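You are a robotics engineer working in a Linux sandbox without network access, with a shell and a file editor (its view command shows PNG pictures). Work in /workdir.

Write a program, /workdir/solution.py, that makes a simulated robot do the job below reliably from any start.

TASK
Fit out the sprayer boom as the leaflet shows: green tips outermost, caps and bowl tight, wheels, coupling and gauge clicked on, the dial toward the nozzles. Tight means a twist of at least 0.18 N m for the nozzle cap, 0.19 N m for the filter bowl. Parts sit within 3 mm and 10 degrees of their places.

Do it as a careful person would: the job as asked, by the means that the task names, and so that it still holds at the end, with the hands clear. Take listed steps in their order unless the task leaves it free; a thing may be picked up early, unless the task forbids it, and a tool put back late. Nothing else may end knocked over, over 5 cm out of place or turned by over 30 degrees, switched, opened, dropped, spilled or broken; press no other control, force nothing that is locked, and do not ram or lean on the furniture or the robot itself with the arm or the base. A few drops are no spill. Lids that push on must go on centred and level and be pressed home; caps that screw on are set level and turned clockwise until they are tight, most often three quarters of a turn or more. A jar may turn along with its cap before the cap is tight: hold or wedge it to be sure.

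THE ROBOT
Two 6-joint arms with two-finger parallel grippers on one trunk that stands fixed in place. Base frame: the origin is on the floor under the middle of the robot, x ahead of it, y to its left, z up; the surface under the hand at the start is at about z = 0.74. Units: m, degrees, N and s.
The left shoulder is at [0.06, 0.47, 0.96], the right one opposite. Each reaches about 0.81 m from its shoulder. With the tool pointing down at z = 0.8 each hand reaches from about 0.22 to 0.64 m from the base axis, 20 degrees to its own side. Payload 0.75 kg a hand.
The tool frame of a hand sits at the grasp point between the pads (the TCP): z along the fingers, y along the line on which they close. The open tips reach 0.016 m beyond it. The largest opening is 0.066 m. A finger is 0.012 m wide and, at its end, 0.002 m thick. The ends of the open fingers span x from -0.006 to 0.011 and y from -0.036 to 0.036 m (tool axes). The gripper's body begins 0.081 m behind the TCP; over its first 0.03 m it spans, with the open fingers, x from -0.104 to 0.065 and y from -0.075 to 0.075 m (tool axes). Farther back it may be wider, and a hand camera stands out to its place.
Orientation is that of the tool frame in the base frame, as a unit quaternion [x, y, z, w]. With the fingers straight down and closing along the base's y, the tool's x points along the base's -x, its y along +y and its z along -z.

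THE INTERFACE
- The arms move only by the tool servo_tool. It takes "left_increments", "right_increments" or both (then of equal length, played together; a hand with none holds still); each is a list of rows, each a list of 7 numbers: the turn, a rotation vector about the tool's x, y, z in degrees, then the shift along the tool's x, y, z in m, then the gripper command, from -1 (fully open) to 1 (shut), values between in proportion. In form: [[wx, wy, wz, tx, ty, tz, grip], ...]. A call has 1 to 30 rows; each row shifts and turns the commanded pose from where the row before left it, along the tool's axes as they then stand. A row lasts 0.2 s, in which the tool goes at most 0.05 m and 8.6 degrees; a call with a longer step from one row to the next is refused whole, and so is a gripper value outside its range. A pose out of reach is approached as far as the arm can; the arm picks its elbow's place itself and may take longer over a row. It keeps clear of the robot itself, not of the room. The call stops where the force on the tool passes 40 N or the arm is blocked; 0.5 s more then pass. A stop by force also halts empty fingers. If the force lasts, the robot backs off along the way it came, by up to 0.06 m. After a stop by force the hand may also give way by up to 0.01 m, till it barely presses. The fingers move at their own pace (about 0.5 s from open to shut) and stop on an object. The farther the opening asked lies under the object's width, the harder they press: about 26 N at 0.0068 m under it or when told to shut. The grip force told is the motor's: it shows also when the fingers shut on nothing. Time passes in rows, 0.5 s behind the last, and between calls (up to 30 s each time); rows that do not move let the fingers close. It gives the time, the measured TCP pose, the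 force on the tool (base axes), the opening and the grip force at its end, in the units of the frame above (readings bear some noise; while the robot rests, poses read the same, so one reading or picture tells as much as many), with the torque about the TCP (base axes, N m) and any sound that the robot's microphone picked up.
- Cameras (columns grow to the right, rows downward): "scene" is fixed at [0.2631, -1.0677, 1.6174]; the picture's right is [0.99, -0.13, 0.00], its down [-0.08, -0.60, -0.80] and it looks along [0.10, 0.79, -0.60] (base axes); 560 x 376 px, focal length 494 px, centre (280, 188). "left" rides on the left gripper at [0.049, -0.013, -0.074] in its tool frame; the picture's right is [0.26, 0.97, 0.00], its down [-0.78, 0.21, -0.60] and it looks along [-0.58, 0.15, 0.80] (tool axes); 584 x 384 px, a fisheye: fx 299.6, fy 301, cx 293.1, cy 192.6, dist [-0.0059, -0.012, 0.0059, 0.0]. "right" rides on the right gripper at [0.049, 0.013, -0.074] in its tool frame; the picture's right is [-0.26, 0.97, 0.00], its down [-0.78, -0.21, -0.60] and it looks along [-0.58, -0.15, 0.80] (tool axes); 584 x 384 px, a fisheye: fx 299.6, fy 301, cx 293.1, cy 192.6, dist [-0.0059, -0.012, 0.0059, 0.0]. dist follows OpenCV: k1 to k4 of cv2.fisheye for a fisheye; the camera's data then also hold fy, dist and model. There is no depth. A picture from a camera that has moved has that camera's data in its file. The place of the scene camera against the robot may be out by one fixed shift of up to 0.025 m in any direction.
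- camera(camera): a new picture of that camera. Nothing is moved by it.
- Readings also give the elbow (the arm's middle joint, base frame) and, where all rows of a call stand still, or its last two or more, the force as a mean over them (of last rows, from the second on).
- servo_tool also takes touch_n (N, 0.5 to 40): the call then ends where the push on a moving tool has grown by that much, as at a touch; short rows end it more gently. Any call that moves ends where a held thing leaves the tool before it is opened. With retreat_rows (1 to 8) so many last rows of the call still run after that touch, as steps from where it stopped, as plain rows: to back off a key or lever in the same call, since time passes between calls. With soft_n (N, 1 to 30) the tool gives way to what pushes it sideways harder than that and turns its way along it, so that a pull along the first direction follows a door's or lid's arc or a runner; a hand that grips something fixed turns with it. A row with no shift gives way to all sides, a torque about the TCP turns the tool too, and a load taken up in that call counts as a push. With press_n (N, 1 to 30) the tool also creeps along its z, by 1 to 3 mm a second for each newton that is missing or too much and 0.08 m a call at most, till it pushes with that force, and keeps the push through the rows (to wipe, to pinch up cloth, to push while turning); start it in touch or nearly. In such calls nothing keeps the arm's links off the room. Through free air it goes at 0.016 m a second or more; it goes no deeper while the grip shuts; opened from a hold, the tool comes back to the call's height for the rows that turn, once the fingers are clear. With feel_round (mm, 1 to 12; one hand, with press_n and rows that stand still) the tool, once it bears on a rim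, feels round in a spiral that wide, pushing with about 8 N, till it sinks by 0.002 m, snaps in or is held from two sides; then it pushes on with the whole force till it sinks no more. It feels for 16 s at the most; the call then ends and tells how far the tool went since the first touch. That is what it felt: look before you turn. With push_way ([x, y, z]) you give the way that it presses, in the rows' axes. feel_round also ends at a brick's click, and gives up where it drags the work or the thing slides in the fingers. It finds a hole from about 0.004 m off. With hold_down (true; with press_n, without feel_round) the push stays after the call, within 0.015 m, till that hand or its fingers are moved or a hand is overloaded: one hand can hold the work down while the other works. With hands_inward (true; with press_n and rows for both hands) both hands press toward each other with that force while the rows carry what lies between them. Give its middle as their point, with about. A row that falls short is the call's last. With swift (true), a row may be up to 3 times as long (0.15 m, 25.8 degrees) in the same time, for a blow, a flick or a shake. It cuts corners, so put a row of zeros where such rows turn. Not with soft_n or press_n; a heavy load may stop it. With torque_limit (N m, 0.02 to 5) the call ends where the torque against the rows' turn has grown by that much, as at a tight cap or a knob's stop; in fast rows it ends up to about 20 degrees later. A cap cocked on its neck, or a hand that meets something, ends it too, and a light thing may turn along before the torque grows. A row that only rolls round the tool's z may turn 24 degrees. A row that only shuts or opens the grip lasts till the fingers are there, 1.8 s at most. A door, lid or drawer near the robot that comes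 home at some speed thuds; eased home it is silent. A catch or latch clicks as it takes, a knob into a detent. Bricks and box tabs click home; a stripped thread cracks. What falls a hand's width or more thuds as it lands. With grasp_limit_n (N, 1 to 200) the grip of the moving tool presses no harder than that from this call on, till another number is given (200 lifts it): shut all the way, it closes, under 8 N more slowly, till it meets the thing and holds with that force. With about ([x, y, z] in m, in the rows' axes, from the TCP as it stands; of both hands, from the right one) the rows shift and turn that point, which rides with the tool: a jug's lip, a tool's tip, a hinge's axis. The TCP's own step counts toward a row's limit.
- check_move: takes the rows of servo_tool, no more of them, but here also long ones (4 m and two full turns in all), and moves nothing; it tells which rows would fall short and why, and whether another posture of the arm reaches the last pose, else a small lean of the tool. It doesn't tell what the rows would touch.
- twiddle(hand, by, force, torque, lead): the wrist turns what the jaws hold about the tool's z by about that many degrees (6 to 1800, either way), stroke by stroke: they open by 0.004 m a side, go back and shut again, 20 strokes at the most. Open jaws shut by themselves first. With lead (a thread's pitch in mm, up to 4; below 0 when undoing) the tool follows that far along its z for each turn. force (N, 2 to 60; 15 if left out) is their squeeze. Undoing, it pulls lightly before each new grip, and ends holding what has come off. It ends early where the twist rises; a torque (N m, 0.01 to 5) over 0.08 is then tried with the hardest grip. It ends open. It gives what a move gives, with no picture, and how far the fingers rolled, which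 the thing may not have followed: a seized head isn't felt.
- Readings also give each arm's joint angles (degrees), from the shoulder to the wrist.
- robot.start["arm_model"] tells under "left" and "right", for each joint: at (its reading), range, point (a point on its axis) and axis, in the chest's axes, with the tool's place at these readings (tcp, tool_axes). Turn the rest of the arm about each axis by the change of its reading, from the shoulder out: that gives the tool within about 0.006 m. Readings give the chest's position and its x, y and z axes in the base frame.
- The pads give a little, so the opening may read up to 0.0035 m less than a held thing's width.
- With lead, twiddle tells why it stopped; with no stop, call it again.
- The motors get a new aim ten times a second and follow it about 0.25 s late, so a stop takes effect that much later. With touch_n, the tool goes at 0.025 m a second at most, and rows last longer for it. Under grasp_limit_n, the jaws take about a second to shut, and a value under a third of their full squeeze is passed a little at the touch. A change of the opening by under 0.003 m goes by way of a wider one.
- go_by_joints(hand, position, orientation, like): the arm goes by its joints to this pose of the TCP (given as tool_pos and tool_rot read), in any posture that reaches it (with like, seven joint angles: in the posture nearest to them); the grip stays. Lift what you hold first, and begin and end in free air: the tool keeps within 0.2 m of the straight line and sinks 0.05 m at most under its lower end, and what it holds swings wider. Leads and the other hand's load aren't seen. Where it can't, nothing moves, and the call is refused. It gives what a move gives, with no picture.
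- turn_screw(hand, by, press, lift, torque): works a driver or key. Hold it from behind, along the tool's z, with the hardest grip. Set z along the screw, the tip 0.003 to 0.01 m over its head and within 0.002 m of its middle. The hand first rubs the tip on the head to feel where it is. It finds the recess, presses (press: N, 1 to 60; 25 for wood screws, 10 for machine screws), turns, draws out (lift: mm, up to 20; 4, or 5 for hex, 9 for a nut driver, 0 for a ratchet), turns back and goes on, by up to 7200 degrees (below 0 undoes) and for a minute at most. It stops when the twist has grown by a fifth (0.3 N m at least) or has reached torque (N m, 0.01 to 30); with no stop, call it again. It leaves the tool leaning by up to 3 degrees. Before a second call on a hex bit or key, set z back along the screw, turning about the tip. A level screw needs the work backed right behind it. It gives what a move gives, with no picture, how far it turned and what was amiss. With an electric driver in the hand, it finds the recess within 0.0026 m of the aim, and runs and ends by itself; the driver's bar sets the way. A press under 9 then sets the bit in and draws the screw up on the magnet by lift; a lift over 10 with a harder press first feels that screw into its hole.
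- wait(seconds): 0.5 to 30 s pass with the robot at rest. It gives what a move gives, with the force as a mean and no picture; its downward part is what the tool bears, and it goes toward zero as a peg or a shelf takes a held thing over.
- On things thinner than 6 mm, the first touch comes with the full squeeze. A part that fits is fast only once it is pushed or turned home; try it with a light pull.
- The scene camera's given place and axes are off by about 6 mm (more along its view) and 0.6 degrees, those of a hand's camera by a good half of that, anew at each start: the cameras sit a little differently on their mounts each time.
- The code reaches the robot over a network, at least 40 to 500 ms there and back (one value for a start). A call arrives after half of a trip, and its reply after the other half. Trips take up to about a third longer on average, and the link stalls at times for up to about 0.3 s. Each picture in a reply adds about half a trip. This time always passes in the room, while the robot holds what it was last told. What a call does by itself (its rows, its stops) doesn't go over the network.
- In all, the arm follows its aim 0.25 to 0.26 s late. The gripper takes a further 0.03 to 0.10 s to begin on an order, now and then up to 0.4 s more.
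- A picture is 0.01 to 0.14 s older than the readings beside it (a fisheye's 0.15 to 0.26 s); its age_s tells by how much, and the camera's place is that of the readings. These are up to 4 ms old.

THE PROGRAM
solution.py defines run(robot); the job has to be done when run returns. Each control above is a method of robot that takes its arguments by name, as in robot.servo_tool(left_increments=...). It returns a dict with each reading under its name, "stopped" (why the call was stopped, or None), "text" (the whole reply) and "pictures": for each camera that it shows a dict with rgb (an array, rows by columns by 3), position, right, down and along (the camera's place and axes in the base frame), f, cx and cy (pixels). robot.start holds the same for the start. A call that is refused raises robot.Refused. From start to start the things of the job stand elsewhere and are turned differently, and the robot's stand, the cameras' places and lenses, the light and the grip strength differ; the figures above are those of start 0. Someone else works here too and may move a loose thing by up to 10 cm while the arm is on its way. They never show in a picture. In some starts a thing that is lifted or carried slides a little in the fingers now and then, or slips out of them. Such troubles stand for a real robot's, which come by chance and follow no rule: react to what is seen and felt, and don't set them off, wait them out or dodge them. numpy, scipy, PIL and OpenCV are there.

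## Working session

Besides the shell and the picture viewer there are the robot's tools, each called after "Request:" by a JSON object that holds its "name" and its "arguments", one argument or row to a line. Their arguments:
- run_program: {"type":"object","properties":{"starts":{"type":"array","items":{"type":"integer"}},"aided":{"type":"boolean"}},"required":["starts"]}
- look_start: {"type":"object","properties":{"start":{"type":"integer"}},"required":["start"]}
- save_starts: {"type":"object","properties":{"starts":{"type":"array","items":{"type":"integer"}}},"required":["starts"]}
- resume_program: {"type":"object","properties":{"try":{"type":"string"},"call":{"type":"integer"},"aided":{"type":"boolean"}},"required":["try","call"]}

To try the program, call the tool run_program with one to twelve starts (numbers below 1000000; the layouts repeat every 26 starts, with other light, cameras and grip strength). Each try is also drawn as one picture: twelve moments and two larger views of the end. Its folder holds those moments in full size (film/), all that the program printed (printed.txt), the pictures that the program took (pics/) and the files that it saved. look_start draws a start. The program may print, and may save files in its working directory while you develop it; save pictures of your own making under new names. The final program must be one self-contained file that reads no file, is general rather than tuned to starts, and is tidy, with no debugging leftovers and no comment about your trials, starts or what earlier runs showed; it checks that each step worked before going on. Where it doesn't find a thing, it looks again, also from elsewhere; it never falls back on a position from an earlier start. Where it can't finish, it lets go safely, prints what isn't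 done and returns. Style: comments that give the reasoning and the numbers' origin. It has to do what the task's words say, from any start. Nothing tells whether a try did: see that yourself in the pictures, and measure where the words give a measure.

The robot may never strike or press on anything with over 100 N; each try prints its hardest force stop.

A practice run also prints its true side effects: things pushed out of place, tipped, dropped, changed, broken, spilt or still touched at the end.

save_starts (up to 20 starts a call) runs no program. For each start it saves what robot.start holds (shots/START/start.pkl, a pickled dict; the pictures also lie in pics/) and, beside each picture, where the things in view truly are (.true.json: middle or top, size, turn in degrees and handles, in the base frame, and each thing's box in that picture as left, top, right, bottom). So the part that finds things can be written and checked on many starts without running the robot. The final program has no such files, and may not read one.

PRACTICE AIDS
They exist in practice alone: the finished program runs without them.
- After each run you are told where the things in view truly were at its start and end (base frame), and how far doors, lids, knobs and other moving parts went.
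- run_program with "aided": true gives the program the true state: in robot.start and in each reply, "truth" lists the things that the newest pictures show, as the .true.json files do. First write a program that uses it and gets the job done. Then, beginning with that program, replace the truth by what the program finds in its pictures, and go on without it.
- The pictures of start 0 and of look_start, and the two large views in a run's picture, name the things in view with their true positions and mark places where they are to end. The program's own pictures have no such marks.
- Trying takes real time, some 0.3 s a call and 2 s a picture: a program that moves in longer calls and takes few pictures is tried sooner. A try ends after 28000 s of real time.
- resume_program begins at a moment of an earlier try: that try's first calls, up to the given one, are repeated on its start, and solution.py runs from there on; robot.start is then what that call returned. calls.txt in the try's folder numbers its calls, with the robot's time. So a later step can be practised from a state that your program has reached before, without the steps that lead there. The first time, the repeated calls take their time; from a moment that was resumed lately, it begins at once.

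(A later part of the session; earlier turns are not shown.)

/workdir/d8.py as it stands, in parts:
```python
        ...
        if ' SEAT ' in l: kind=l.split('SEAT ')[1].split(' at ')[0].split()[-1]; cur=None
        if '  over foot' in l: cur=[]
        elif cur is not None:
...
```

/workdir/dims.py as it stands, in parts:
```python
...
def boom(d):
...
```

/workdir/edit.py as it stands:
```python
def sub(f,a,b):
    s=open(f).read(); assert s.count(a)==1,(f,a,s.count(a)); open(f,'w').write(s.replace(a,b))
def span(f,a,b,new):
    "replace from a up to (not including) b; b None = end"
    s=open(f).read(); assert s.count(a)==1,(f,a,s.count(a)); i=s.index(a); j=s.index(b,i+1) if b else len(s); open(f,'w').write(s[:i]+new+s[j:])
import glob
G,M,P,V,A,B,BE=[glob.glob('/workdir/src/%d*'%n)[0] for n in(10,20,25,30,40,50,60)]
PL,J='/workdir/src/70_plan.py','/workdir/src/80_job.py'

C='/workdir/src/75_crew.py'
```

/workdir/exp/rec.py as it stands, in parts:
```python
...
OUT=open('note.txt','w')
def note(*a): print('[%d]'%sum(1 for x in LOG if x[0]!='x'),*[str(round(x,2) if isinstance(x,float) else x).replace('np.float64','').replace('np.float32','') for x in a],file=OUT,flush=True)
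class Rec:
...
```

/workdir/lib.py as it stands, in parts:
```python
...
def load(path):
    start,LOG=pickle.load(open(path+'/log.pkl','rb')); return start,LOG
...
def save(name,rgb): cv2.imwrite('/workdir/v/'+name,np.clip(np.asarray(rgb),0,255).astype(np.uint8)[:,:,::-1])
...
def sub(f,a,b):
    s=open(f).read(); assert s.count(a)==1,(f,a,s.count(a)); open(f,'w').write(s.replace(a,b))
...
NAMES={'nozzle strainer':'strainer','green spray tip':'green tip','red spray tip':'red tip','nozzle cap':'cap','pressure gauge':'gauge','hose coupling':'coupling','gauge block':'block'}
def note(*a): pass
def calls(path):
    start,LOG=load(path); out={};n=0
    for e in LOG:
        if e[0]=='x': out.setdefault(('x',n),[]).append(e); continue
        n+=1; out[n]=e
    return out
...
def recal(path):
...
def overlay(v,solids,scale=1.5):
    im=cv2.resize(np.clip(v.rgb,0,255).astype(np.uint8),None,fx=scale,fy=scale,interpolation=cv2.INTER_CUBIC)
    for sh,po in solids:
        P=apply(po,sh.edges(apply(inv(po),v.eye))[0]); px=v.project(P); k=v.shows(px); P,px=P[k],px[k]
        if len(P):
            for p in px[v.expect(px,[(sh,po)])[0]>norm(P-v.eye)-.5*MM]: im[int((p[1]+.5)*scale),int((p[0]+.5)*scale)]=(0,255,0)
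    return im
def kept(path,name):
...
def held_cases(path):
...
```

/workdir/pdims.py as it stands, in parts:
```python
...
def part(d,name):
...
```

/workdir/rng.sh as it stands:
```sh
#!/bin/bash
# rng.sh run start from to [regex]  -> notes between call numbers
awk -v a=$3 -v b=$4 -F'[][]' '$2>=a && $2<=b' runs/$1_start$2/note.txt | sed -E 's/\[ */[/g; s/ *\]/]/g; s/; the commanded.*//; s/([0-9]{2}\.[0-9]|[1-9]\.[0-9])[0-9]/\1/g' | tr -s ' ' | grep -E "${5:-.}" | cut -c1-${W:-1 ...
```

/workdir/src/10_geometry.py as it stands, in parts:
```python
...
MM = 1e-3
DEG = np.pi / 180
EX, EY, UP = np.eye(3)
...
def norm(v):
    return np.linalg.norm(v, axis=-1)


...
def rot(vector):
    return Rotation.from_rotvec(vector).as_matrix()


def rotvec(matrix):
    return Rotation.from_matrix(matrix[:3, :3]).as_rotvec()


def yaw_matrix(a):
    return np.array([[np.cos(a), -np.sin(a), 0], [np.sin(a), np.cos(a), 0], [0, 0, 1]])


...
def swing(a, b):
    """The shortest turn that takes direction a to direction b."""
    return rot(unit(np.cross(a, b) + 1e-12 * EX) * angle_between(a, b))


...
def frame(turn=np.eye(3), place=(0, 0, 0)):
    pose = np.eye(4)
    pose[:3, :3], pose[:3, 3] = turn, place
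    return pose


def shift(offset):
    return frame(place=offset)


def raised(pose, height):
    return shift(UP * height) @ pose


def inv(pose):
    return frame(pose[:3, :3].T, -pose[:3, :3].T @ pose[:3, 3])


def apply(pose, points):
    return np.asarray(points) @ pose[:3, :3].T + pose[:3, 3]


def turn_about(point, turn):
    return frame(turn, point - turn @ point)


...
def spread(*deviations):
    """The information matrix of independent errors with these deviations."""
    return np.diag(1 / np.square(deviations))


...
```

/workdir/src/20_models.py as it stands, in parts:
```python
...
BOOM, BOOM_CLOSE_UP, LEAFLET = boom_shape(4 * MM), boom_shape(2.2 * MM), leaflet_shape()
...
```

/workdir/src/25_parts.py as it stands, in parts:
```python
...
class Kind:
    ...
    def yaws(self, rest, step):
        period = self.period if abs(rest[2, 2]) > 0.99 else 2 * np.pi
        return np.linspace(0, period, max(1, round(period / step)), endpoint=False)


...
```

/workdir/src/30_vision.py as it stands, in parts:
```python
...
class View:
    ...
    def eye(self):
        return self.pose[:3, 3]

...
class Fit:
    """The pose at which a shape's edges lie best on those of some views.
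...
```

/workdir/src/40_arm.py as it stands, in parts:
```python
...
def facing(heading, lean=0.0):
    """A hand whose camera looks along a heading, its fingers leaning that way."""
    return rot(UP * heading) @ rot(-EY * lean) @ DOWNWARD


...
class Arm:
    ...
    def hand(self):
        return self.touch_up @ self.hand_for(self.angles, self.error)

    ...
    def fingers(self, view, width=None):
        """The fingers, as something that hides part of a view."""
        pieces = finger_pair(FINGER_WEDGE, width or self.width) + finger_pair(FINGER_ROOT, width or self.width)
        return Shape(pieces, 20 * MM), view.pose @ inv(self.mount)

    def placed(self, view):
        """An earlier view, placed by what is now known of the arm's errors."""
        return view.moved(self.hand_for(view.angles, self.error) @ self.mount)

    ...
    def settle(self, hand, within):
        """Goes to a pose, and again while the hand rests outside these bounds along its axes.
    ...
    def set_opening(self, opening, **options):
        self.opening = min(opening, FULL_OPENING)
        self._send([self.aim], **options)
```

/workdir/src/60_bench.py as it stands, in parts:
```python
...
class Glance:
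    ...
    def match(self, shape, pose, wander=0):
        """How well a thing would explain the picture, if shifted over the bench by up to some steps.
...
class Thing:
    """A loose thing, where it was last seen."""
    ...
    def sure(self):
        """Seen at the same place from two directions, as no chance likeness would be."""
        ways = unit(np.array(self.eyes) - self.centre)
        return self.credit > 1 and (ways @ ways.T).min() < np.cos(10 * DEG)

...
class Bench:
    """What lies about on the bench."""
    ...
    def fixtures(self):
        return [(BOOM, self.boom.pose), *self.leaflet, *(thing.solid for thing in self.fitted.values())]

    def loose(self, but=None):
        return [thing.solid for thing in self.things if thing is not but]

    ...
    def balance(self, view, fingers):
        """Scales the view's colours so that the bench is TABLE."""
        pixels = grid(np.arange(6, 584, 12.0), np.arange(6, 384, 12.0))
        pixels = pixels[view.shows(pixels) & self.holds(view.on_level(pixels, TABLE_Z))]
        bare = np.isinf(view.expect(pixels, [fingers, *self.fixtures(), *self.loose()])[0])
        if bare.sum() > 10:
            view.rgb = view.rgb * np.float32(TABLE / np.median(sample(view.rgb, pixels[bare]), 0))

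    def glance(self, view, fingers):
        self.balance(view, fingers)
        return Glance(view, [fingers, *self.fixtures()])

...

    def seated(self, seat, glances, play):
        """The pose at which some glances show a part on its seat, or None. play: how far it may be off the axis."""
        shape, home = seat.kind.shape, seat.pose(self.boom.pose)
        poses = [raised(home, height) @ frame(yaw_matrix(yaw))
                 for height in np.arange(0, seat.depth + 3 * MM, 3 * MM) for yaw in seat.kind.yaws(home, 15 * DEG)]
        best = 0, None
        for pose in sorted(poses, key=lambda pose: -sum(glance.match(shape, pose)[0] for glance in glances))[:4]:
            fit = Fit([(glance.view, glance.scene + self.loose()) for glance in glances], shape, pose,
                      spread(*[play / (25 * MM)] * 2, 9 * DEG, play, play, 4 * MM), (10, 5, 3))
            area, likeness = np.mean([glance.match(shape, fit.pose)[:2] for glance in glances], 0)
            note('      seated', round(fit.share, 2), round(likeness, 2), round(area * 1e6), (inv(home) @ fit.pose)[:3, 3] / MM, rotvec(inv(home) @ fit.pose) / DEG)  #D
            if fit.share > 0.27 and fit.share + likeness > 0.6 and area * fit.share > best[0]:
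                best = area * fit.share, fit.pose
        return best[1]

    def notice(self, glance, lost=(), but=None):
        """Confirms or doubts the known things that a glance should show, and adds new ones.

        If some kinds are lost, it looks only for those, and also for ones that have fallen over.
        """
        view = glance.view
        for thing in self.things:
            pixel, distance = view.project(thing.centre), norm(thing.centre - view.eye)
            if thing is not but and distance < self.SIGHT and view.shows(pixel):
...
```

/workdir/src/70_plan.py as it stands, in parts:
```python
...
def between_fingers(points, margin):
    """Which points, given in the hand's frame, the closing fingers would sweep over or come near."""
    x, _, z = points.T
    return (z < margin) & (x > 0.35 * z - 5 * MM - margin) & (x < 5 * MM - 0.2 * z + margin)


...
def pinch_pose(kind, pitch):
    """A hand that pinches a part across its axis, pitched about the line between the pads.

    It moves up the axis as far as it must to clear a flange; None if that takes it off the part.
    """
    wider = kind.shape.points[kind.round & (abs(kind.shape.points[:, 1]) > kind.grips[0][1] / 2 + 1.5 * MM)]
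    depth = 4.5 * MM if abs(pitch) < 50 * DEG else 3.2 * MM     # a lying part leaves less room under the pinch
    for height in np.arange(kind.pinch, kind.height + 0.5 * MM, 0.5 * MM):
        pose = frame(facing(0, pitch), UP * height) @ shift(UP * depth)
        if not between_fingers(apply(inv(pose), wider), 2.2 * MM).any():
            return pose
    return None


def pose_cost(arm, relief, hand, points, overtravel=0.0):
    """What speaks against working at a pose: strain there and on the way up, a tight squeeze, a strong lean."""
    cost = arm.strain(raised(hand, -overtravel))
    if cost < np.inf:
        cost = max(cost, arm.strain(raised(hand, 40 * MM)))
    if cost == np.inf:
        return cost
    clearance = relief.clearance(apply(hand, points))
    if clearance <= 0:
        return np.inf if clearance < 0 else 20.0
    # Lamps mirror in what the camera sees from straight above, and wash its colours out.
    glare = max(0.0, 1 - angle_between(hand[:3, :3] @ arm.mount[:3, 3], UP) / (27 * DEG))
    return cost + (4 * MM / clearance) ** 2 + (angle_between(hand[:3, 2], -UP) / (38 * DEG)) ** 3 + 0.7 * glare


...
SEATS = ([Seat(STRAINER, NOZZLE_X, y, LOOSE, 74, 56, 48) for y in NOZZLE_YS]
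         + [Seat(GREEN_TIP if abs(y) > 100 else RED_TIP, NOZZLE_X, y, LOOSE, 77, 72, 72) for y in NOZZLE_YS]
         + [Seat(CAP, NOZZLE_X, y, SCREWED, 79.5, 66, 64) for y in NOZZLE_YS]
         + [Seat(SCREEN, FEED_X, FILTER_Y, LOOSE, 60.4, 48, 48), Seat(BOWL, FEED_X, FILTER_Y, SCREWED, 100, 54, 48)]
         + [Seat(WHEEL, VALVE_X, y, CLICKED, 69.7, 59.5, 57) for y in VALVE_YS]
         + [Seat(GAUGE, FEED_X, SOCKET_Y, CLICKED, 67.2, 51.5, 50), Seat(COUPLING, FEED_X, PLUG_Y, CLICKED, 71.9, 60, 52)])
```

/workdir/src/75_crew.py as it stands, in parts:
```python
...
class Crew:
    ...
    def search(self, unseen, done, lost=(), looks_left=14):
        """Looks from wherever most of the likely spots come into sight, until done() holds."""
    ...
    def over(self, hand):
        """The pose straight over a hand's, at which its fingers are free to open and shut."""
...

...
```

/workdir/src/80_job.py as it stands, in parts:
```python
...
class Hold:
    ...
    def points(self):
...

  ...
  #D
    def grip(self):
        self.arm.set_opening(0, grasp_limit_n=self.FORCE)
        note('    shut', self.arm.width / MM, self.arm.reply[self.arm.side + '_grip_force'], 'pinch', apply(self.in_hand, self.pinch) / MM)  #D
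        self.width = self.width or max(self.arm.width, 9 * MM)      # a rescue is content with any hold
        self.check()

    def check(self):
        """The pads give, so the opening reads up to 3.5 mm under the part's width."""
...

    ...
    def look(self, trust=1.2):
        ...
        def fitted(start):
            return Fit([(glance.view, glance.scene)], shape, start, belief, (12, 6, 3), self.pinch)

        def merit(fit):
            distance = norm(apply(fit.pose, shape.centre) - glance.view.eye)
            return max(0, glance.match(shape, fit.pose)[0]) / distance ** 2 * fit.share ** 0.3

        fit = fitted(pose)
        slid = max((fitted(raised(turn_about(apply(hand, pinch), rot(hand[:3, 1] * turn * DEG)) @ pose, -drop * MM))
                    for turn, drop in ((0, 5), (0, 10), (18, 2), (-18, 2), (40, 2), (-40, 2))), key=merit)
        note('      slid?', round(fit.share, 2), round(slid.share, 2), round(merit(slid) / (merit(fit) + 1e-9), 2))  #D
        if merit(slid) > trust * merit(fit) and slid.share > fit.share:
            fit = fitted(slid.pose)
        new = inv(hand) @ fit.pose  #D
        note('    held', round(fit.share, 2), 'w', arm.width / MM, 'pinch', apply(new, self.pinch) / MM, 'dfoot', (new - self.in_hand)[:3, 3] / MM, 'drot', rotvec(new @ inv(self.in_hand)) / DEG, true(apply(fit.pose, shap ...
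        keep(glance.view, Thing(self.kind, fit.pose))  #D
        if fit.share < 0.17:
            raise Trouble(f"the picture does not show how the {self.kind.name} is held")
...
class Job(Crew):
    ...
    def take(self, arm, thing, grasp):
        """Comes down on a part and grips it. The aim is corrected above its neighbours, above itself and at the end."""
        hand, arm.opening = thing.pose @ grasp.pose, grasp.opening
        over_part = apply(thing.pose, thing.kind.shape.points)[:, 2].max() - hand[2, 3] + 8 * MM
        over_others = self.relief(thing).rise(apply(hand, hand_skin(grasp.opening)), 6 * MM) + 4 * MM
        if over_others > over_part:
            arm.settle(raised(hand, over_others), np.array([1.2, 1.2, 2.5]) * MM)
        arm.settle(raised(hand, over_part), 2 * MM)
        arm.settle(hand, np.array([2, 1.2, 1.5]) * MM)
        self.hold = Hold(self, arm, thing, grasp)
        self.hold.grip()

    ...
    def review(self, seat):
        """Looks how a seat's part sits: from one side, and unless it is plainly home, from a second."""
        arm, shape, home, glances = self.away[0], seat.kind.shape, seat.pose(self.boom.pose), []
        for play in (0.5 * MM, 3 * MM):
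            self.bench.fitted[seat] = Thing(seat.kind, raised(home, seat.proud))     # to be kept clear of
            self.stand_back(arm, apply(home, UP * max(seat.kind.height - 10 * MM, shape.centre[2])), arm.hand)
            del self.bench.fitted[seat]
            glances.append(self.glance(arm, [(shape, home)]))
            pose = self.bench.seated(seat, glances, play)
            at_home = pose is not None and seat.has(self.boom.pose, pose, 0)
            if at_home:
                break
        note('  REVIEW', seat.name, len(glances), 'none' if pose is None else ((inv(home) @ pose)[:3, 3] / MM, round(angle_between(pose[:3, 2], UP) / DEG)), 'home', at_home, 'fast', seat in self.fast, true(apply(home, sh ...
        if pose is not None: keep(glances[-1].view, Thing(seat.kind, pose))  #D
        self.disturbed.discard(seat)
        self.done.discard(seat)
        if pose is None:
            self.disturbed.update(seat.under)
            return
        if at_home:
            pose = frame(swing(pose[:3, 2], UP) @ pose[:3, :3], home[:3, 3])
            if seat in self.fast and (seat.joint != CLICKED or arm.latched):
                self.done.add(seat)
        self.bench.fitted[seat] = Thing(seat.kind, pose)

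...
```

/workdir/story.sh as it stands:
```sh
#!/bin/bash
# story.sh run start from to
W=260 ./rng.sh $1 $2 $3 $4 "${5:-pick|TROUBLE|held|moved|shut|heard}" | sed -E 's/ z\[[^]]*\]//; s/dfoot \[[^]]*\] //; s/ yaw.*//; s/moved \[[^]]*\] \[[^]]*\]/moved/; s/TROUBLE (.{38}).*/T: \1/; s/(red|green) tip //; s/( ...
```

```bash
cd /workdir && export OMP_NUM_THREADS=1 && cat > ed8.py <<'E'
from edit import *
span(PL,'''    It moves up the axis as far as it must to clear a flange''','def pose_cost','''    It moves up the axis as far as it must to clear a flange; None if that takes it off the part.
    A lying part's flange gets a wider berth, most of all where it is farther from the camera, whose depth is least sure.
    """
    flange = kind.shape.points[kind.round & (abs(kind.shape.points[:, 1]) > kind.grips[0][1] / 2 + 1.5 * MM)]
    lying = abs(pitch) > 50 * DEG
    depth = 3.2 * MM if lying else 4.5 * MM     # there is less room under a lying part's middle
    berth = 4.5 * MM if lying and pitch < 0 else 2.2 * MM
    for height in np.arange(kind.pinch + 2.5 * MM * (lying and len(flange) > 0), kind.height + 0.5 * MM, 0.5 * MM):
        pose = frame(facing(0, pitch), UP * height) @ shift(UP * depth)
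        if not between_fingers(apply(inv(pose), flange), berth).any():
            return pose
    return None


''')
sub(J,'''    def grip(self):
        self.arm.set_opening(0, grasp_limit_n=self.FORCE)
''','''    def grip(self):
        if self.width and not self.thing.standing:      # feel first: a hard grip on a rim would shoot the part away
            self.arm.set_opening(0, grasp_limit_n=4)
            note('    feel', self.arm.width / MM, self.arm.reply[self.arm.side + '_grip_force'])  #D
            self.check()
        self.arm.set_opening(0, grasp_limit_n=self.FORCE)
''')
sub(J,'''        slid = max((fitted(raised(turn_about(apply(hand, pinch), rot(hand[:3, 1] * turn * DEG)) @ pose, -drop * MM))
''','''        slid = max((fitted(turn_about(apply(hand, pinch), rot(hand[:3, 1] * turn * DEG)) @ pose @ shift(-UP * drop * MM))
''')
sub(J,"arm.settle(hand, np.array([2, 1.2, 1.5]) * MM)","arm.settle(hand, np.array([2 if thing.standing else 1.2, 1.2, 1.5]) * MM)")
span(BE,'    def seated(self','    def notice(','''    def seated(self, seat, glances):
        """The pose at which some glances show a part on its seat, or None.

        A seat centres its part, so it takes two glances, and a clearly better fit, to show that one sits askew.
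        """
        shape, home = seat.kind.shape, seat.pose(self.boom.pose)
        poses = [raised(home, height) @ frame(yaw_matrix(yaw))
                 for height in np.arange(0, seat.depth + 3 * MM, 3 * MM) for yaw in seat.kind.yaws(home, 15 * DEG)]
        poses.sort(key=lambda pose: -sum(glance.match(shape, pose)[0] for glance in glances))
        best = 0, None
        for pose, (play, credit) in itertools.product(poses[:4], ((0.5 * MM, 1.1), (3 * MM, 1))[:len(glances)]):
            fit = Fit([(glance.view, glance.scene + self.loose()) for glance in glances], shape, pose,
                      spread(*[play / (25 * MM)] * 2, 9 * DEG, play, play, 4 * MM), (10, 5, 3))
            area, likeness = np.mean([glance.match(shape, fit.pose)[:2] for glance in glances], 0)
            note('      seated', round(fit.share, 2), round(likeness, 2), round(area * 1e6), (inv(home) @ fit.pose)[:3, 3] / MM, rotvec(inv(home) @ fit.pose) / DEG)  #D
            if fit.share > 0.27 and fit.share + likeness > 0.6 and credit * area * fit.share > best[0]:
                best = credit * area * fit.share, fit.pose
        return best[1]

''')
sub(J,"        for play in (0.5 * MM, 3 * MM):\n","        for _ in range(2):\n")
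sub(J,"self.bench.seated(seat, glances, play)","self.bench.seated(seat, glances)")
E
python3 ed8.py && cat > e2.py <<'E'
from lib import *
for s,ns in ((53,(319,321,301,357)),(70,(244,246,283,285))):
    for n,kind,view,arm,w,old,new,tilt,B in held_cases('runs/015_start%d'%s):
        if n not in ns: continue
        bench=Bench(B); hand=view.pose@inv(arm.mount); shape=kind.shape; fing=arm.fingers(view,w)
        g=bench.glance(view,fing); views=[(view,g.scene)]; in_hand=old
        pinch,axis=apply(in_hand,UP*kind.pinch),in_hand[:3,2]
        pose=hand@shift(-EY*pinch[1])@turn_about(pinch,swing(axis,axis*[1,0,1]))@in_hand
        axes=np.kron(np.eye(2),hand[:3,:3].T); axes[:3,:3]=np.cross(hand[:3,1],pose[:3,2]),hand[:3,1],pose[:3,2]
        belief=axes.T@spread(2*DEG,4*DEG,6*DEG,1.5*MM,.5*MM,1.5*MM)@axes; o=[]
        for turn,drop in ((0,0),(0,5),(0,10)):
            f=Fit(views,shape,turn_about(apply(hand,pinch),rot(hand[:3,1]*turn*DEG))@pose@shift(-UP*drop*MM),belief,(12,6,3),UP*kind.pinch)
            o.append((round(f.share,2),round(1e3*max(0,g.match(shape,f.pose)[0])/norm(apply(f.pose,shape.centre)-view.eye)**2*f.share**.3,1),(apply(inv(hand)@f.pose,UP*kind.pinch)/MM).round(1)))
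        print(s,n,str(o).replace('np.float64','').replace('array',''))
E
python3 e2.py; python3 b13.py 1 5 12 18
```

```text
53 301 [((0.74), (29.8), ([ 8.8, -0.9, -7.3])), ((0.75), (29.9), ([ 8.9, -0.9, -7.7])), ((0.09), (7.2), ([14.3, -0.6, -9.5]))]
53 319 [((0.08), (2.0), ([-0. ,  0.3, -2.5])), ((0.32), (9.4), ([-7. , -0.1, -3.3])), ((0.32), (9.2), ([-8. , -0.4, -1.3]))]
53 321 [((0.09), (2.3), ([-0.2,  0.3, -2.6])), ((0.31), (9.3), ([-7.1, -0.2, -3.1])), ((0.33), (8.9), ([-8.5, -0.6,  0.1]))]
53 357 [((0.76), (31.1), ([ 3.9, -0.1, -4. ])), ((0.75), (31.1), ([ 4. , -0.1, -4.4])), ((0.05), (4.1), ([11. , -0.1, -6.7]))]
70 244 [((0.09), (0.9), ([ 1.1,  0.6, -2.5])), ((0.39), (10.9), ([-6.8,  0. , -3.9])), ((0.37), (10.5), ([-7.7, -0.2, -2.3]))]
70 246 [((0.08), (0.7), ([ 1.2,  0.5, -2.6])), ((0.39), (10.8), ([-6.8,  0.1, -3.9])), ((0.38), (10.5), ([-7.6, -0.2, -2.3]))]
70 283 [((0.16), (2.4), ([ 2.2, -0. , -3.1])), ((0.26), (13.2), ([-7.4, -0.1, -3.1])), ((0.31), (13.8), ([-8.7, -0. , -0.9]))]
70 285 [((0.15), (1.0), ([ 2.1, -0.1, -2.9])), ((0.21), (10.8), ([-7.5,  0.3, -2.4])), ((0.24), (11.2), ([-9.3,  0.3,  0.4]))]
1 110 s str-R0 l 3.4 p24 | str r 0.9 p0 | gre l 3.4 p42 | LYING[-0.83 -0.48 -0.29][-55. 217.   9.] | RESCUE red tip l 10.8 lean 12 skew 91 open 25 clear 6.0 at [4. 1. 7.] | red r 5.1 p42 | RESCUE green tip r 6.9 lean 23 skew 89 open 16 clear 3.0 at [ 1.  0. 16.] | cap-R0 l 6.0 p42 | cap r 0.5 p0 | cou-R0 r 2.2 p0 | cou l 0.4 p11
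5 94 s str l 6.6 p48 | LYING[ 0.83  0.48 -0.29][ 25. 306.   9.] | RESCUE green tip l 11.3 lean 16 skew 80 open 25 clear 6.0 at [4. 0. 8.] | cap-R0 l 2.2 p0 | cap r 0.5 p0 | fil-R0 r 2.2 p0 | fil l 0.4 p17 | fil-R0 r 2.5 p0 | fil l 0.8 p17 | gau r 2.9 p36
12 64 s str-R0 l 9.4 p48 | str r 1.2 p17 | RESCUE red tip r 10.1 lean 11 skew 82 open 17 clear 3.0 at [-1.  3. 17.] | LYING[ 0.83  0.48 -0.29][101.  95.   9.] | RESCUE green tip l 16.3 lean 30 skew 37 open 27 clear 4.5 at [ 2. -0. 12.] | NONE cap at -150 mm along the boom | gau-R0 r 5.1 p42 | gau r 0.3 p11 | cou-R0 r 2.2 p5 | cou l 0.4 p11
18 25 s str-R0 l 2.9 p17 | str r 0.9 p0 | str r 6.8 p42 | LYING[ 0.94 -0.17 -0.29][ 13. 252.   9.] | red-R106 l 9.0 p111 | red-R39 r 6.3 p83 | red r 0.8 p17 | gre r 3.9 p24 | cap-R0 l 2.3 p5 | cap r 0.5 p0 | cap-R0 l 2.2 p5 | cap r 0.5 p0
```

```bash
cd /workdir && W=190 ./rng.sh 015 56 285 330 "pick|guess|moved|TROUBLE|shut|settle" | sed -E 's/\(([0-9.-]+)\)/\1/g' | head -50; echo; W=190 ./rng.sh 015 70 290 297 "pick|guess|moved|TROUBLE|shut" | sed -E 's/\(([0-9.-]+)\)/\1/g'
```

```text
[287] guess 180 22 [(236, 0.59, 0.9), (283, 0.63, 0.98)] [0.52 -0.07 -0.04] 5
[287] guess 102 11 [(197, 0.27, 0.77), (224, 0.29, 0.91)] [7.0 -1.8 -2.2] 13
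[287] guess 104 11 [(198, 0.26, 0.81), (223, 0.28, 0.91)] [8.2 -0.62 -2.9] 20
[287] guess 48 4 [(242, 0.44, 0.95), (230, 0.25, 0.9)] [6.5 2.5 0.29] 5
[287] guess 42 3 [(229, 0.4, 0.92), (220, 0.24, 0.9)] [6.1 1.7 0.56] 4
[287] guess 0 0 [(219, 0.3, 0.95), (180, 0.41, 0.92)] [5.2 3.1 -0.02] 2
[287] moved [-5.5 -11.2 21.9] [13.5 179.4 -0.09] tilt 180 TRUE [-2.2 -4.7 9.9] z[10. 32.] tilt 0 yaw -23
[287] pick red tip [0.55 0.05 0.75] left rescue 34.3 pitch 145 lean 35 open 20.6
[291] guess 0 0 [(212, 0.49, 0.98), (186, 0.39, 0.9)] [6.3 3.2 0.07] 10
[291] guess 98 20 [(294, 0.7, 0.99), (240, 0.38, 0.82)] [-4.5 0.06 -0.17] 28
[291] guess 0 10 [(286, 0.58, 0.97), (273, 0.55, 0.93)] [0.04 -0.72 -0.66] 10
[291] guess 97 20 [(293, 0.71, 0.99), (231, 0.31, 0.8)] [-3.9 0.07 -0.25] 24
[291] guess 99 11 [(246, 0.54, 0.99), (225, 0.27, 0.92)] [2.0 7.0 1.0] 14
[291] guess 105 12 [(245, 0.55, 0.98), (230, 0.33, 0.93)] [2.5 4.7 0.87] 6
[291] guess 180 22 [(248, 0.58, 0.89), (271, 0.6, 0.95)] [0.13 -0.57 -0.09] 10
[291] guess 41 13 [(253, 0.37, 0.91), (229, 0.36, 0.85)] [1.5 0.91 0.95] 13
[291] moved [-0.05 -0.3 -12.9] [-6.8 -179.8 0.59] tilt 0 TRUE [-2.2 -4.5 0.6] z[10. 32.] tilt 0 yaw -23
[291] pick red tip [0.55 0.05 0.76] left rescue 10.8 pitch 24 lean 24 open 16.9
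[296] guess 0 10 [(298, 0.58, 1.0), (251, 0.59, 0.93)] [-0.1 0.2 -0.06] 11
[296] guess 100 20 [(293, 0.71, 1.0), (206, 0.28, 0.75)] [-1.0 1.4 0.5] 12
[296] guess 100 20 [(292, 0.7, 1.0), (203, 0.3, 0.73)] [-1.1 1.1 0.25] 10
[296] guess 180 32 [(272, 0.37, 0.92), (258, 0.74, 0.84)] [-1.7 -1.1 -0.07] 20
[296] guess 38 12 [(274, 0.57, 0.98), (253, 0.38, 0.91)] [0.51 1. -1.4] 16
[296] guess 37 12 [(265, 0.43, 0.97), (254, 0.39, 0.9)] [1.7 1.3 -1.5] 19
[296] moved [-0.16 0.94 0.6] [0.26 0.01 -0.] tilt 0 TRUE [-2. -5.4 0.] z[10. 32.] tilt 0 yaw -23
[297] settle [1.9 -0.56 0.69] [1.2 -1.2 1.5]
[298] settle [0.33 -1.9 1.5] [7.8 -9.3 -2.3]
[299] settle [2.4 0.08 -3.1] [-2.9 3.1 -1.7]
[300] settle [0.23 0.66 0.28] [-2.1 2.9 1.3]
[301] settle [-2.2 -2.3 3.3] [-5.1 5.9 -0.5]
[302] settle [-0.98 -2.1 1.4] [-0.6 1.2 -2.2]
[303] settle [0.2 1.5 -0.5] [8.9 -9.7 -2.8]
[304] settle [-0.19 0.8 -1.3] [1.4 -1.9 2.2]
[305] shut 0.0 15.2 pinch [-1.0 -0.94 -3.1]
[305] TROUBLE the red tip is not in the hand as it should be
[308] pick red tip [0.55 0.05 0.76] left rescue 11.3 pitch 29 lean 29 open 17.0
[313] moved [0. 0. 0.] [0. 0. 0.] tilt 0 TRUE none
[313] TROUBLE the red tip is no longer where it was
[322] pick red tip [0.65 0.07 0.75] left rescue 17.0 pitch 123 lean 50 open 27.9
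[326] guess 106 11 [(242, 0.58, 0.88), (270, 0.66, 0.9)] [0.76 2.2 -0.93] 1
[326] guess 108 12 [(242, 0.63, 0.88), (270, 0.67, 0.9)] [0.61 1.8 -1.3] 2
[326] guess 51 4 [(237, 0.31, 0.79), (244, 0.28, 0.79)] [1.8 0.12 0.12] 30
[326] guess 34 2 [(222, 0.24, 0.76), (222, 0.3, 0.77)] [-2.8 6.2 2.6] 13
[326] guess 180 22 [(209, 0.18, 0.7), (200, 0.38, 0.7)] [-5.5 4.5 -0.19] 19
[326] guess 0 0 [(180, 0.19, 0.6), (196, 0.15, 0.66)] [-2.1 1. -0.41] 4
[326] moved [2.6 0.98 -0.64] [0.04 -0.66 -0.18] tilt 106 TRUE [-4.9 -6.5 1.7] z[-8. 25.] tilt 107 yaw -98
[326] pick red tip [0.66 0.07 0.75] left rescue 17.2 pitch 124 lean 50 open 27.9
[330] guess 106 11 [(247, 0.62, 0.88), (272, 0.65, 0.9)] [0.3 3.4 -0.77] 2
[330] guess 108 12 [(245, 0.63, 0.88), (274, 0.66, 0.9)] [0.43 2.4 -1.3] 1
[330] guess 51 4 [(242, 0.34, 0.81), (244, 0.19, 0.79)] [2.2 1.2 -0.43] 28

[290] pick red tip [0.32 0.08 0.75] right relay 39 5.8 pitch 76 lean 31 open 19.8
[297] guess 109 12 [(101, 0.17, 0.37), (199, 0.29, 0.72)] [9.5 2.5 -0.75] 26
[297] guess 40 3 [(62, 0.24, 0.21), (159, 0.27, 0.58)] [-1.0 2.1 0.22] 11
[297] guess 106 12 [(51, 0.34, 0.18), (132, 0.17, 0.48)] [5.2 9.0 -3.3] 17
[297] guess 40 3 [(71, 0.22, 0.26), (178, 0.29, 0.58)] [-2.0 1.2 0.03] 19
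[297] guess 180 22 [(86, 0.29, 0.29), (197, 0.47, 0.67)] [-0.36 0.48 1.1] 14
[297] moved [0.05 -1.1 11.4] [55.2 -47.7 20.4] tilt 180 TRUE [6.1 6.7 -3.2] z[-6. 23.] tilt 107 yaw 70
[297] pick red tip [0.33 0.08 0.75] left rescue 10.8 pitch 180 lean 0 open 24.9
```

```bash
cd /workdir && echo 37; W=190 ./rng.sh 015 37 108 124 "pick|moved|TROUBLE|shut|settle|held|!"; echo 41;  W=190 ./rng.sh 015 41 172 189 "pick|moved|TROUBLE|shut|settle|held|!"; echo 57; W=190 ./rng.sh 015 57 240 256 "pick|moved|TROUBLE|shut|settle|held|!"
```

```text
37
[112] moved [-2.8 -0.15 -0.31] [0.28 0.37 -0.] tilt 0 TRUE [4.1 -2.3 0.1] z[0. 29.] tilt 0 yaw 1
[113] settle [0.32 -2.4 0.26] [-0.1 1.3 1.4]
[114] settle [1.7 0.09 0.8] [1.9 1.5 -1.7]
[115] settle [-1.3 -0.61 -1.3] [1.1 1. 0.7]
[116] shut 19.5 33.0 pinch [1.4 0.59 -2.6]
[118] held 0.4 w 19.5 pinch [1.3 -0.51 -2.7] dfoot [-0.47 -1.8 -0.05] drot [1.6 -0.89 -0.02] TRUE [4.2 -1.7 1.1] z[24. 54.] tilt 1 yaw 2
[120] held 0.25 w 18.5 pinch [2.0 -0.54 -3.1] dfoot [1.5 -1.3 -0.64] drot [2.6 2. -1.0] TRUE [5. -3. 1.1] z[80. 115.] tilt 16 yaw -58
[123] TROUBLE the strainer is not in the hand as it should be
41
[179] pick green tip [0.38 0.19 0.75] left direct 0.2 pitch 6 lean 6 open 19.8
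[185] moved [-8.1 4.2 0.29] [-0.06 0.06 0.] tilt 0 TRUE [5.6 -2.6 -0.4] z[0. 22.] tilt 0 yaw 144
[186] settle [0.26 -0.15 0.65] [-2.9 2. 1.1]
[187] settle [0.74 1.0 -1.4] [-1.2 -0.3 6.]
[188] shut 16.7 29.1 pinch [-0.7 -1.0 -2.6]
[188] TROUBLE the green tip is not in the hand as it should be
57
[242] pick green tip [0.38 0.26 0.75] left relay 39 4.3 pitch 76 lean 23 open 19.8
[246] moved [-0.84 -1.6 -0.63] [7.5 -1.5 7.2] tilt 107 TRUE [2.5 -1.1 0.8] z[-6. 23.] tilt 107 yaw -51
[246] pick green tip [0.38 0.26 0.75] left relay 39 6.9 pitch 76 lean 31 open 19.8
[251] moved [-2.3 0.93 -0.83] [-1.4 -0.07 -0.22] tilt 106 TRUE [4.9 -2. 1.4] z[-6. 23.] tilt 107 yaw -51
[252] settle [1.8 -0.95 0.66] [1.5 -1.3 0.5]
[253] settle [-0.19 -0.67 -2.0] [0.1 -1.1 2.]
[254] settle [-0.23 -0.22 -0.78] [1.2 -0.9 2.1]
[255] shut 18.6 31.2 pinch [0.42 0.21 -2.4]
[255] TROUBLE the green tip is not in the hand as it should be
```

```bash
cd /workdir && export OMP_NUM_THREADS=1; ./story.sh 015 41 150 260 | cut -c1-140; W=190 ./rng.sh 015 41 180 185 "guess|boom" | sed -E 's/\(([0-9.-]+)\)/\1/g'; cat d11.py
```

```text
[156] pick strainer [0.32 -0.01 0.75] right direct 0.9 pitch 0 lean 0 open 29.0
[162] moved tilt 0 TRUE [-2.9 1.2 -0.1] tilt 0
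[165] shut 19.6 28.9 pinch [0. -0.39 -4.9]
[167] held 0.37 w 19.6 pinch [-0.49 -0.18 -4.4] drot [-0.5 -0.5 0.1] TRUE [-3.3 0.9 1.1] tilt 1
[169] held 0.39 w 19.6 pinch [0.1 0.23 -5.7] drot [0.4 0.95 0.0] TRUE [-2.1 0.6 2.] tilt 1
[179] pick [0.38 0.19 0.75] left direct 0.2 pitch 6 lean 6 open 19.8
[185] moved tilt 0 TRUE [5.6 -2.6 -0.4] tilt 0
[188] shut 16.7 29.1 pinch [-0.7 -1.0 -2.6]
[188] T: the is not in the hand as it
[191] pick [0.37 0.19 0.75] left direct 0.2 pitch 6 lean 6 open 19.8
[195] moved tilt 36 TRUE [-3.9 1.1 0.7] tilt 37
[195] pick [0.38 0.2 0.75] left direct 0.6 pitch 18 lean 20 open 19.8
[199] moved tilt 36 TRUE [-4. 0.7 0.4] tilt 37
[206] shut 10.6 28.7 pinch [-1.3 0.79 -3.6]
[208] held 0.53 w 10.6 pinch [-0.95 0.08 -1.7] drot [-1.2 -1.5 -2.7] TRUE [-3.6 1. 0.7] tilt 37
[210] held 0.34 w 10.6 pinch [-1.1 0.07 -1.5] drot [0.31 0.1 -0.1] TRUE [-2.9 1.5 0.5] tilt 2
[219] pick [0.33 0.17 0.75] left direct 0.6 pitch 18 lean 18 open 19.8
[223] moved tilt 0 TRUE [-2.9 1. -0.] tilt 0
[228] shut 10.8 29.3 pinch [-0.65 -0.94 -5.1]
[230] held 0.49 w 10.8 pinch [-0.19 0.32 -5.3] drot [-0.6 -4.2 0.0] TRUE [-5.1 1. 1.6] tilt 5
[232] held 0.39 w 10.6 pinch [0.48 0.23 -6.2] drot [0.0 -0.3 -0.0] TRUE [-2.5 1.5 0.8] tilt 0
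[241] pick [0.53 0.38 0.75] left relay 0 1.9 pitch 0 lean 0 open 19.8
[245] moved tilt 0 TRUE [-5.2 1.2 0.2] tilt 0
[248] shut 10.8 29.1 pinch [-0.44 0.29 -3.9]
[250] held 0.39 w 10.8 pinch [-0.19 -0.02 -2.4] drot [0.3 -2.3 -0.5] TRUE [-5.1 0.8 2.1] tilt 1
[252] held 0.42 w 10.8 pinch [-0.36 0.05 -2.1] drot [0.1 -0.1 -0.] TRUE [-2.5 1.5 -1.3] tilt 2
[259] pick [0.32 -0.01 0.75] right direct 0.2 pitch 0 lean 0 open 19.8
[185] boom 0.65 246 [-7.5 7.2 7.8] [0.09 0.08 0.12]
[185] guess 107 12 [(88, 0.31, 0.36), (111, 0.29, 0.47)] [-9.0 5.1 0.44] 10
[185] guess 107 12 [(88, 0.41, 0.36), (110, 0.28, 0.47)] [-9.0 5.2 0.38] 10
[185] guess 180 22 [(75, 0.24, 0.31), (-115, 0.07, -0.47)] [-4.5 -0.27 0.01] 0
[185] guess 31 1 [(79, 0.44, 0.34), (138, 0.48, 0.56)] [-13.9 3.5 -0.66] 20
[185] guess 32 2 [(82, 0.45, 0.36), (137, 0.45, 0.57)] [-14.4 4.6 -0.86] 24
[185] guess 0 0 [(79, 0.43, 0.33), (139, 0.45, 0.6)] [-9.9 3.6 0.04] 1
from lib import *
K={k.name:k for k in Bench.KINDS}
ims=[]
for a in sys.argv[2:]:
    s,ns=a.split(':'); path=f'runs/{sys.argv[1]}_start{s}'; ns=list(map(int,ns.split(',')))
    got={m:(v,p,k) for k in K.values() if k.grips for m,v,p in kept(path,k.name) if m in ns}
    for n in ns:
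        if n in got: v,p,k=got[n]; ims.append(crop(v,[(k.shape,p)],apply(p,k.shape.centre),max(.06,4*k.shape.radius),label=f'{s}/{n}'))
        else: print('no',n)
save('a.png',montage(ims,4))
```

```bash
cd /workdir && export OMP_NUM_THREADS=1; cat > e3.py <<'E'
import glob,re,numpy as np,sys
rows=[]
for f in sorted(sum((glob.glob(f'runs/{r}_start*/note.txt') for r in sys.argv[1:]),[])):
    for l in open(f):
        m=re.match(r'\[(\d+)\] +boom ([\d.]+) (\d+) \[([^]]*)\] \[([^]]*)\]',l)
        if m:
            d=np.array(m[4].split(),float); r=np.array(m[5].split(),float)
            if float(m[2])>.32 and int(m[3])>60: rows.append((np.linalg.norm(d),f[5:-9],int(m[1]),float(m[2]),int(m[3]),d.round(1),np.linalg.norm(r).round(1)))
d=np.array([r[0] for r in rows]); print(len(d),np.percentile(d,[50,90,99,99.9]))
for r in sorted(rows,key=lambda r:-r[0])[:22]: print(round(r[0],1),*r[1:])
E
python3 e3.py 013 014 015; python3 - <<'E'
from lib import *
path='runs/015_start41'; arms,B,V=recal(path); a,v=V[185]
k=[x for x in kept(path,'green tip') if x[0]==185][0]
save('a.png',np.hstack([overlay(v,[(BOOM_CLOSE_UP,B.pose)],1.3),overlay(k[1],[(BOOM_CLOSE_UP,B.pose)],1.3)]))
E
```

```text
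3037 [0.91874915 2.08174445 4.0173289  7.02044272]
13.1 015_start41 185 0.65 246 [-7.5  7.2  7.9] 0.2
7.8 013_start44 271 0.39 137 [-5.7  5.3 -0.2] 3.7
7.5 013_start16 452 0.71 151 [ 3.2 -3.8 -5.6] 0.7
7.0 015_start53 563 0.62 186 [6.8 1.4 0.9] 2.8
6.9 013_start30 429 0.7 190 [ 1.7 -2.  -6.4] 1.7
6.8 013_start38 349 0.66 108 [-2.3  6.2  1.5] 0.4
6.5 013_start30 508 0.62 198 [ 2.1 -2.6 -5.6] 1.1
6.1 015_start90 333 0.64 82 [ 4.2 -2.4 -3.8] 0.3
5.8 013_start16 215 0.7 106 [ 4.3 -2.5 -3. ] 0.2
5.6 013_start31 594 0.42 207 [ 1.7  3.2 -4.3] 0.8
5.5 013_start15 511 0.64 151 [ 2.4 -1.1 -4.8] 1.1
5.5 015_start42 103 0.74 73 [ 2.  -4.2 -2.8] 0.2
5.4 015_start56 573 0.67 149 [ 1.3 -0.5 -5.2] 1.3
5.3 014_start20 859 0.57 76 [ 0.8 -1.9 -4.9] 1.1
5.2 013_start27 118 0.66 283 [ 0.6 -1.9 -4.7] 1.1
5.1 013_start16 64 0.76 76 [ 4.5 -1.8 -1.4] 0.6
5.0 014_start24 553 0.56 158 [-1.6  3.6 -3.1] 0.4
4.9 014_start24 486 0.54 187 [ 2.1 -1.5 -4.1] 0.8
4.7 015_start70 479 0.6 180 [ 3.2  2.3 -2.6] 1.0
4.7 013_start14 906 0.64 106 [ 1.4 -1.4 -4.2] 0.6
4.6 015_start37 662 0.49 84 [ 2.3 -3.5 -1.7] 1.5
4.5 015_start37 467 0.68 162 [ 1.8 -2.4 -3.3] 1.7
```

View /workdir/v/a.png

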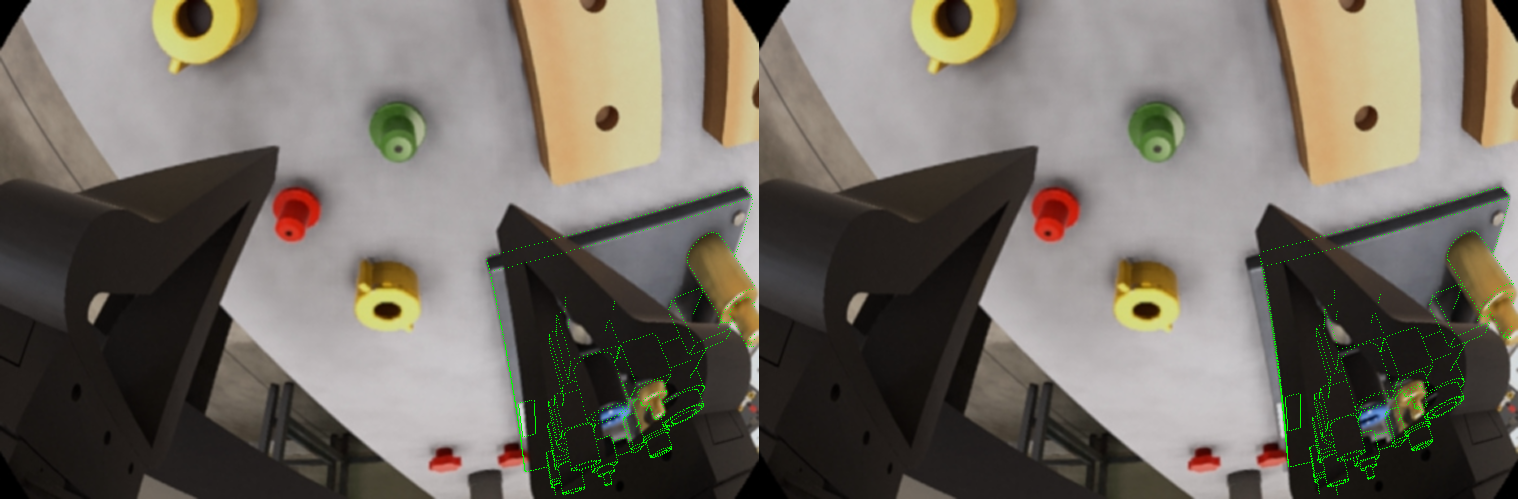

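```bash
cd /workdir && export OMP_NUM_THREADS=1; cat >> e3.py <<'E'
print()
for r in sorted(rows,key=lambda r:-r[0])[:34]:
    L=open(f'runs/{r[1]}/note.txt').read().split('\n')
    tv=lambda l: np.array(re.search(r'TRUE \[([^]]*)\]',l)[1].split(),float)
    typ=np.median([tv(l) for l in L if 'REVIEW' in l and 'TRUE [' in l],0)
    here=[l for l in L if l.startswith('[%d]'%r[2]) and 'TRUE [' in l]
    if here: print(r[1],r[2],r[3],r[4],'d',r[5],here[0].split()[1],'err after',(tv(here[0])-typ).round(1))
E
python3 e3.py 013 014 015 | tail -n +24
```

```text
015_start41 185 0.65 246 d [-7.5  7.2  7.9] moved err after [ 8.  -3.7 -0.2]
013_start44 271 0.39 137 d [-5.7  5.3 -0.2] held err after [ 6.  -4.7  0.1]
013_start16 452 0.71 151 d [ 3.2 -3.8 -5.6] held err after [-2.9  4.2  6.8]
015_start53 563 0.62 186 d [6.8 1.4 0.9] held err after [-9.  -0.1  0. ]
013_start30 429 0.7 190 d [ 1.7 -2.  -6.4] held err after [0.1 4.3 7.3]
013_start38 349 0.66 108 d [-2.3  6.2  1.5] held err after [ 0.4 -6.3 -1.5]
013_start30 508 0.62 198 d [ 2.1 -2.6 -5.6] held err after [-0.7  4.9  6.7]
015_start90 333 0.64 82 d [ 4.2 -2.4 -3.8] held err after [-4.6 -0.1  4.3]
013_start16 215 0.7 106 d [ 4.3 -2.5 -3. ] held err after [-4.1  2.1  2.7]
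013_start31 594 0.42 207 d [ 1.7  3.2 -4.3] moved err after [-1.2 -3.7  4.1]
013_start15 511 0.64 151 d [ 2.4 -1.1 -4.8] held err after [0.3 1.9 6.3]
015_start42 103 0.74 73 d [ 2.  -4.2 -2.8] held err after [-3.8 -1.   4.3]
015_start56 573 0.67 149 d [ 1.3 -0.5 -5.2] held err after [1.1 4.  6.6]
014_start20 859 0.57 76 d [ 0.8 -1.9 -4.9] held err after [-0.6  2.2  6. ]
013_start27 118 0.66 283 d [ 0.6 -1.9 -4.7] held err after [-0.4  3.2  5.9]
013_start16 64 0.76 76 d [ 4.5 -1.8 -1.4] moved err after [-3.3  0.7  0.9]
014_start24 553 0.56 158 d [-1.6  3.6 -3.1] moved err after [ 0.3 -1.7  1.4]
014_start24 486 0.54 187 d [ 2.1 -1.5 -4.1] held err after [-0.2  1.8  2.2]
015_start70 479 0.6 180 d [ 3.2  2.3 -2.6] moved err after [-2.4 -1.4  2.6]
013_start14 906 0.64 106 d [ 1.4 -1.4 -4.2] moved err after [-2.2  1.1  0.9]
015_start37 662 0.49 84 d [ 2.3 -3.5 -1.7] moved err after [-2.2 -1.  -0.4]
015_start37 467 0.68 162 d [ 1.8 -2.4 -3.3] held err after [1.2 3.2 6.1]
014_start24 498 0.57 165 d [-1.3  0.8  4.2] moved err after [-0.2  0.6 -0.2]
013_start14 447 0.76 62 d [ 2.  -0.  -3.9] held err after [-0.6  1.3  5.4]
015_start53 321 0.63 74 d [ 1.3  2.4 -3.4] held err after [-4.9 -2.3  8.9]
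014_start20 260 0.34 90 d [0.6 4.1 1.2] held err after [-1.9 -3.  -0.1]
013_start38 103 0.54 317 d [ 0.4 -2.9 -3.1] held err after [0.  3.8 4.3]
013_start14 916 0.74 80 d [ 0.6 -0.  -4.2] held err after [-2.5  1.5  7.3]
014_start24 188 0.56 291 d [-1.3  1.4  3.7] moved err after [ 0.4 -1.5  0.3]
015_start41 477 0.6 156 d [ 2.1 -0.8 -3.4] held err after [1.1 1.6 5.2]
015_start37 956 0.61 215 d [-0.1 -0.9 -4. ] held err after [0.7 1.7 5.1]
013_start13 182 0.51 83 d [-0.1  0.9 -3.8] held err after [ 1.9 -0.5  4.5]
013_start27 707 0.51 775 d [ 1.4 -1.7  3.3] moved err after [ 3.6  0.4 -0.4]
013_start13 206 0.56 146 d [-1.4 -3.3 -1.4] moved err after [0.4 4.2 2. ]
```

```bash
cd /workdir && export OMP_NUM_THREADS=1; cat > e4.py <<'E'
from lib import *
OPTS=[None,(2.5,.5,(12,6,3)),(1.5,.4,(9,5,3)),(1.2,.3,(7,4,3)),(.8,.25,(6,3))]
out=[]
for a in sys.argv[2:]:
    path='runs/'+a.replace(':','_start'); L=open(path+'/note.txt').read().split('\n'); C=calls(path)
    seatat={}; cur=None; over=set(); last=None
    for l in L:
        if ' SEAT ' in l: cur=[q for q in SEATS if q.name in l][0]
        if ' held ' in l and 'dfoot' in l: last=int(l[1:l.index(']')]); seatat[last]=cur
        if ' over foot' in l: over.add(last)
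    ends={}
    for l in L:
        if 'REVIEW' in l and 'home True' in l and 'TRUE [' in l:
            ends[[q for q in SEATS if q.name in l][0]]=int(l[1:l.index(']')])
    for n,kind,view,arm,w,old,new,tilt,B in held_cases(path):
        seat=seatat[n]
        if n not in over or seat not in ends: continue
        home=apply(seat.pose(B.pose),kind.shape.centre); th=np.array(min((t for t in C[ends[seat]][2]['truth'] if NAMES.get(t['name'],t['name'])==kind.name),key=lambda t:norm(t['centre']-home),default={'centre':[9,9,9]})['centre'])
        view=arm.placed(view); hand=view.pose@inv(arm.mount); c=apply(hand@new,kind.shape.centre)
        tc=np.array(min(C[n][2]['truth'],key=lambda t:norm(t['centre']-c))['centre'])
        if norm(tc-c)>.015 or norm(th-home)>.015: continue
        bench=Bench(B); bench.fitted={q:Thing(q.kind,q.pose(B.pose)) for q in SEATS[:SEATS.index(seat)]}; fing=arm.fingers(view,w); bench.balance(view,fing); row=[]
        for o in OPTS:
            T=np.eye(4)
            if o:
                f=Fit([(view,[fing,(kind.shape,hand@new),*bench.fixtures()[1:]])],BOOM_CLOSE_UP,B.pose,spread(*[o[1]*DEG]*3,*[o[0]*MM]*3),o[2],apply(inv(B.pose),hand[:3,3]))
                if f.share>.32 and f.count>60: T=B.pose@inv(f.pose)
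            row.append(((tc-th)-(apply(T,c)-home))/MM)
        out.append((a,n,kind.name,np.array(row)))
pickle.dump(out,open(sys.argv[1],'wb'))
E
(python3 e4.py t1.pkl 015:39 015:53 015:56 015:57 015:64 015:42 014:20 014:24 & python3 e4.py t2.pkl 015:69 015:70 015:37 015:65 015:90 015:41 013:30 013:38; wait) 2>&1 | tail -5
python3 - <<'E'
import pickle,numpy as np
np.set_printoptions(precision=2,suppress=True)
o=pickle.load(open('t1.pkl','rb'))+pickle.load(open('t2.pkl','rb')); R=np.array([r[3] for r in o]); print(R.shape)
for i in range(R.shape[1]):
    d=np.linalg.norm(R[:,i,:2],axis=1); print(i,'xy',np.percentile(d,[50,75,90,97,100]),'z',np.percentile(abs(R[:,i,2]),[50,90,100]))
E
```

```text
(271, 5, 3)
0 xy [1.04 1.46 1.91 2.5  4.53] z [0.93 2.   3.61]
1 xy [0.8  1.13 1.6  2.17 4.61] z [1.05 2.01 3.51]
2 xy [0.8  1.13 1.6  2.18 4.  ] z [1.05 2.01 3.5 ]
3 xy [0.8  1.13 1.61 2.18 3.74] z [1.   2.01 3.49]
4 xy [0.79 1.11 1.55 2.17 3.28] z [0.99 2.   3.41]
```

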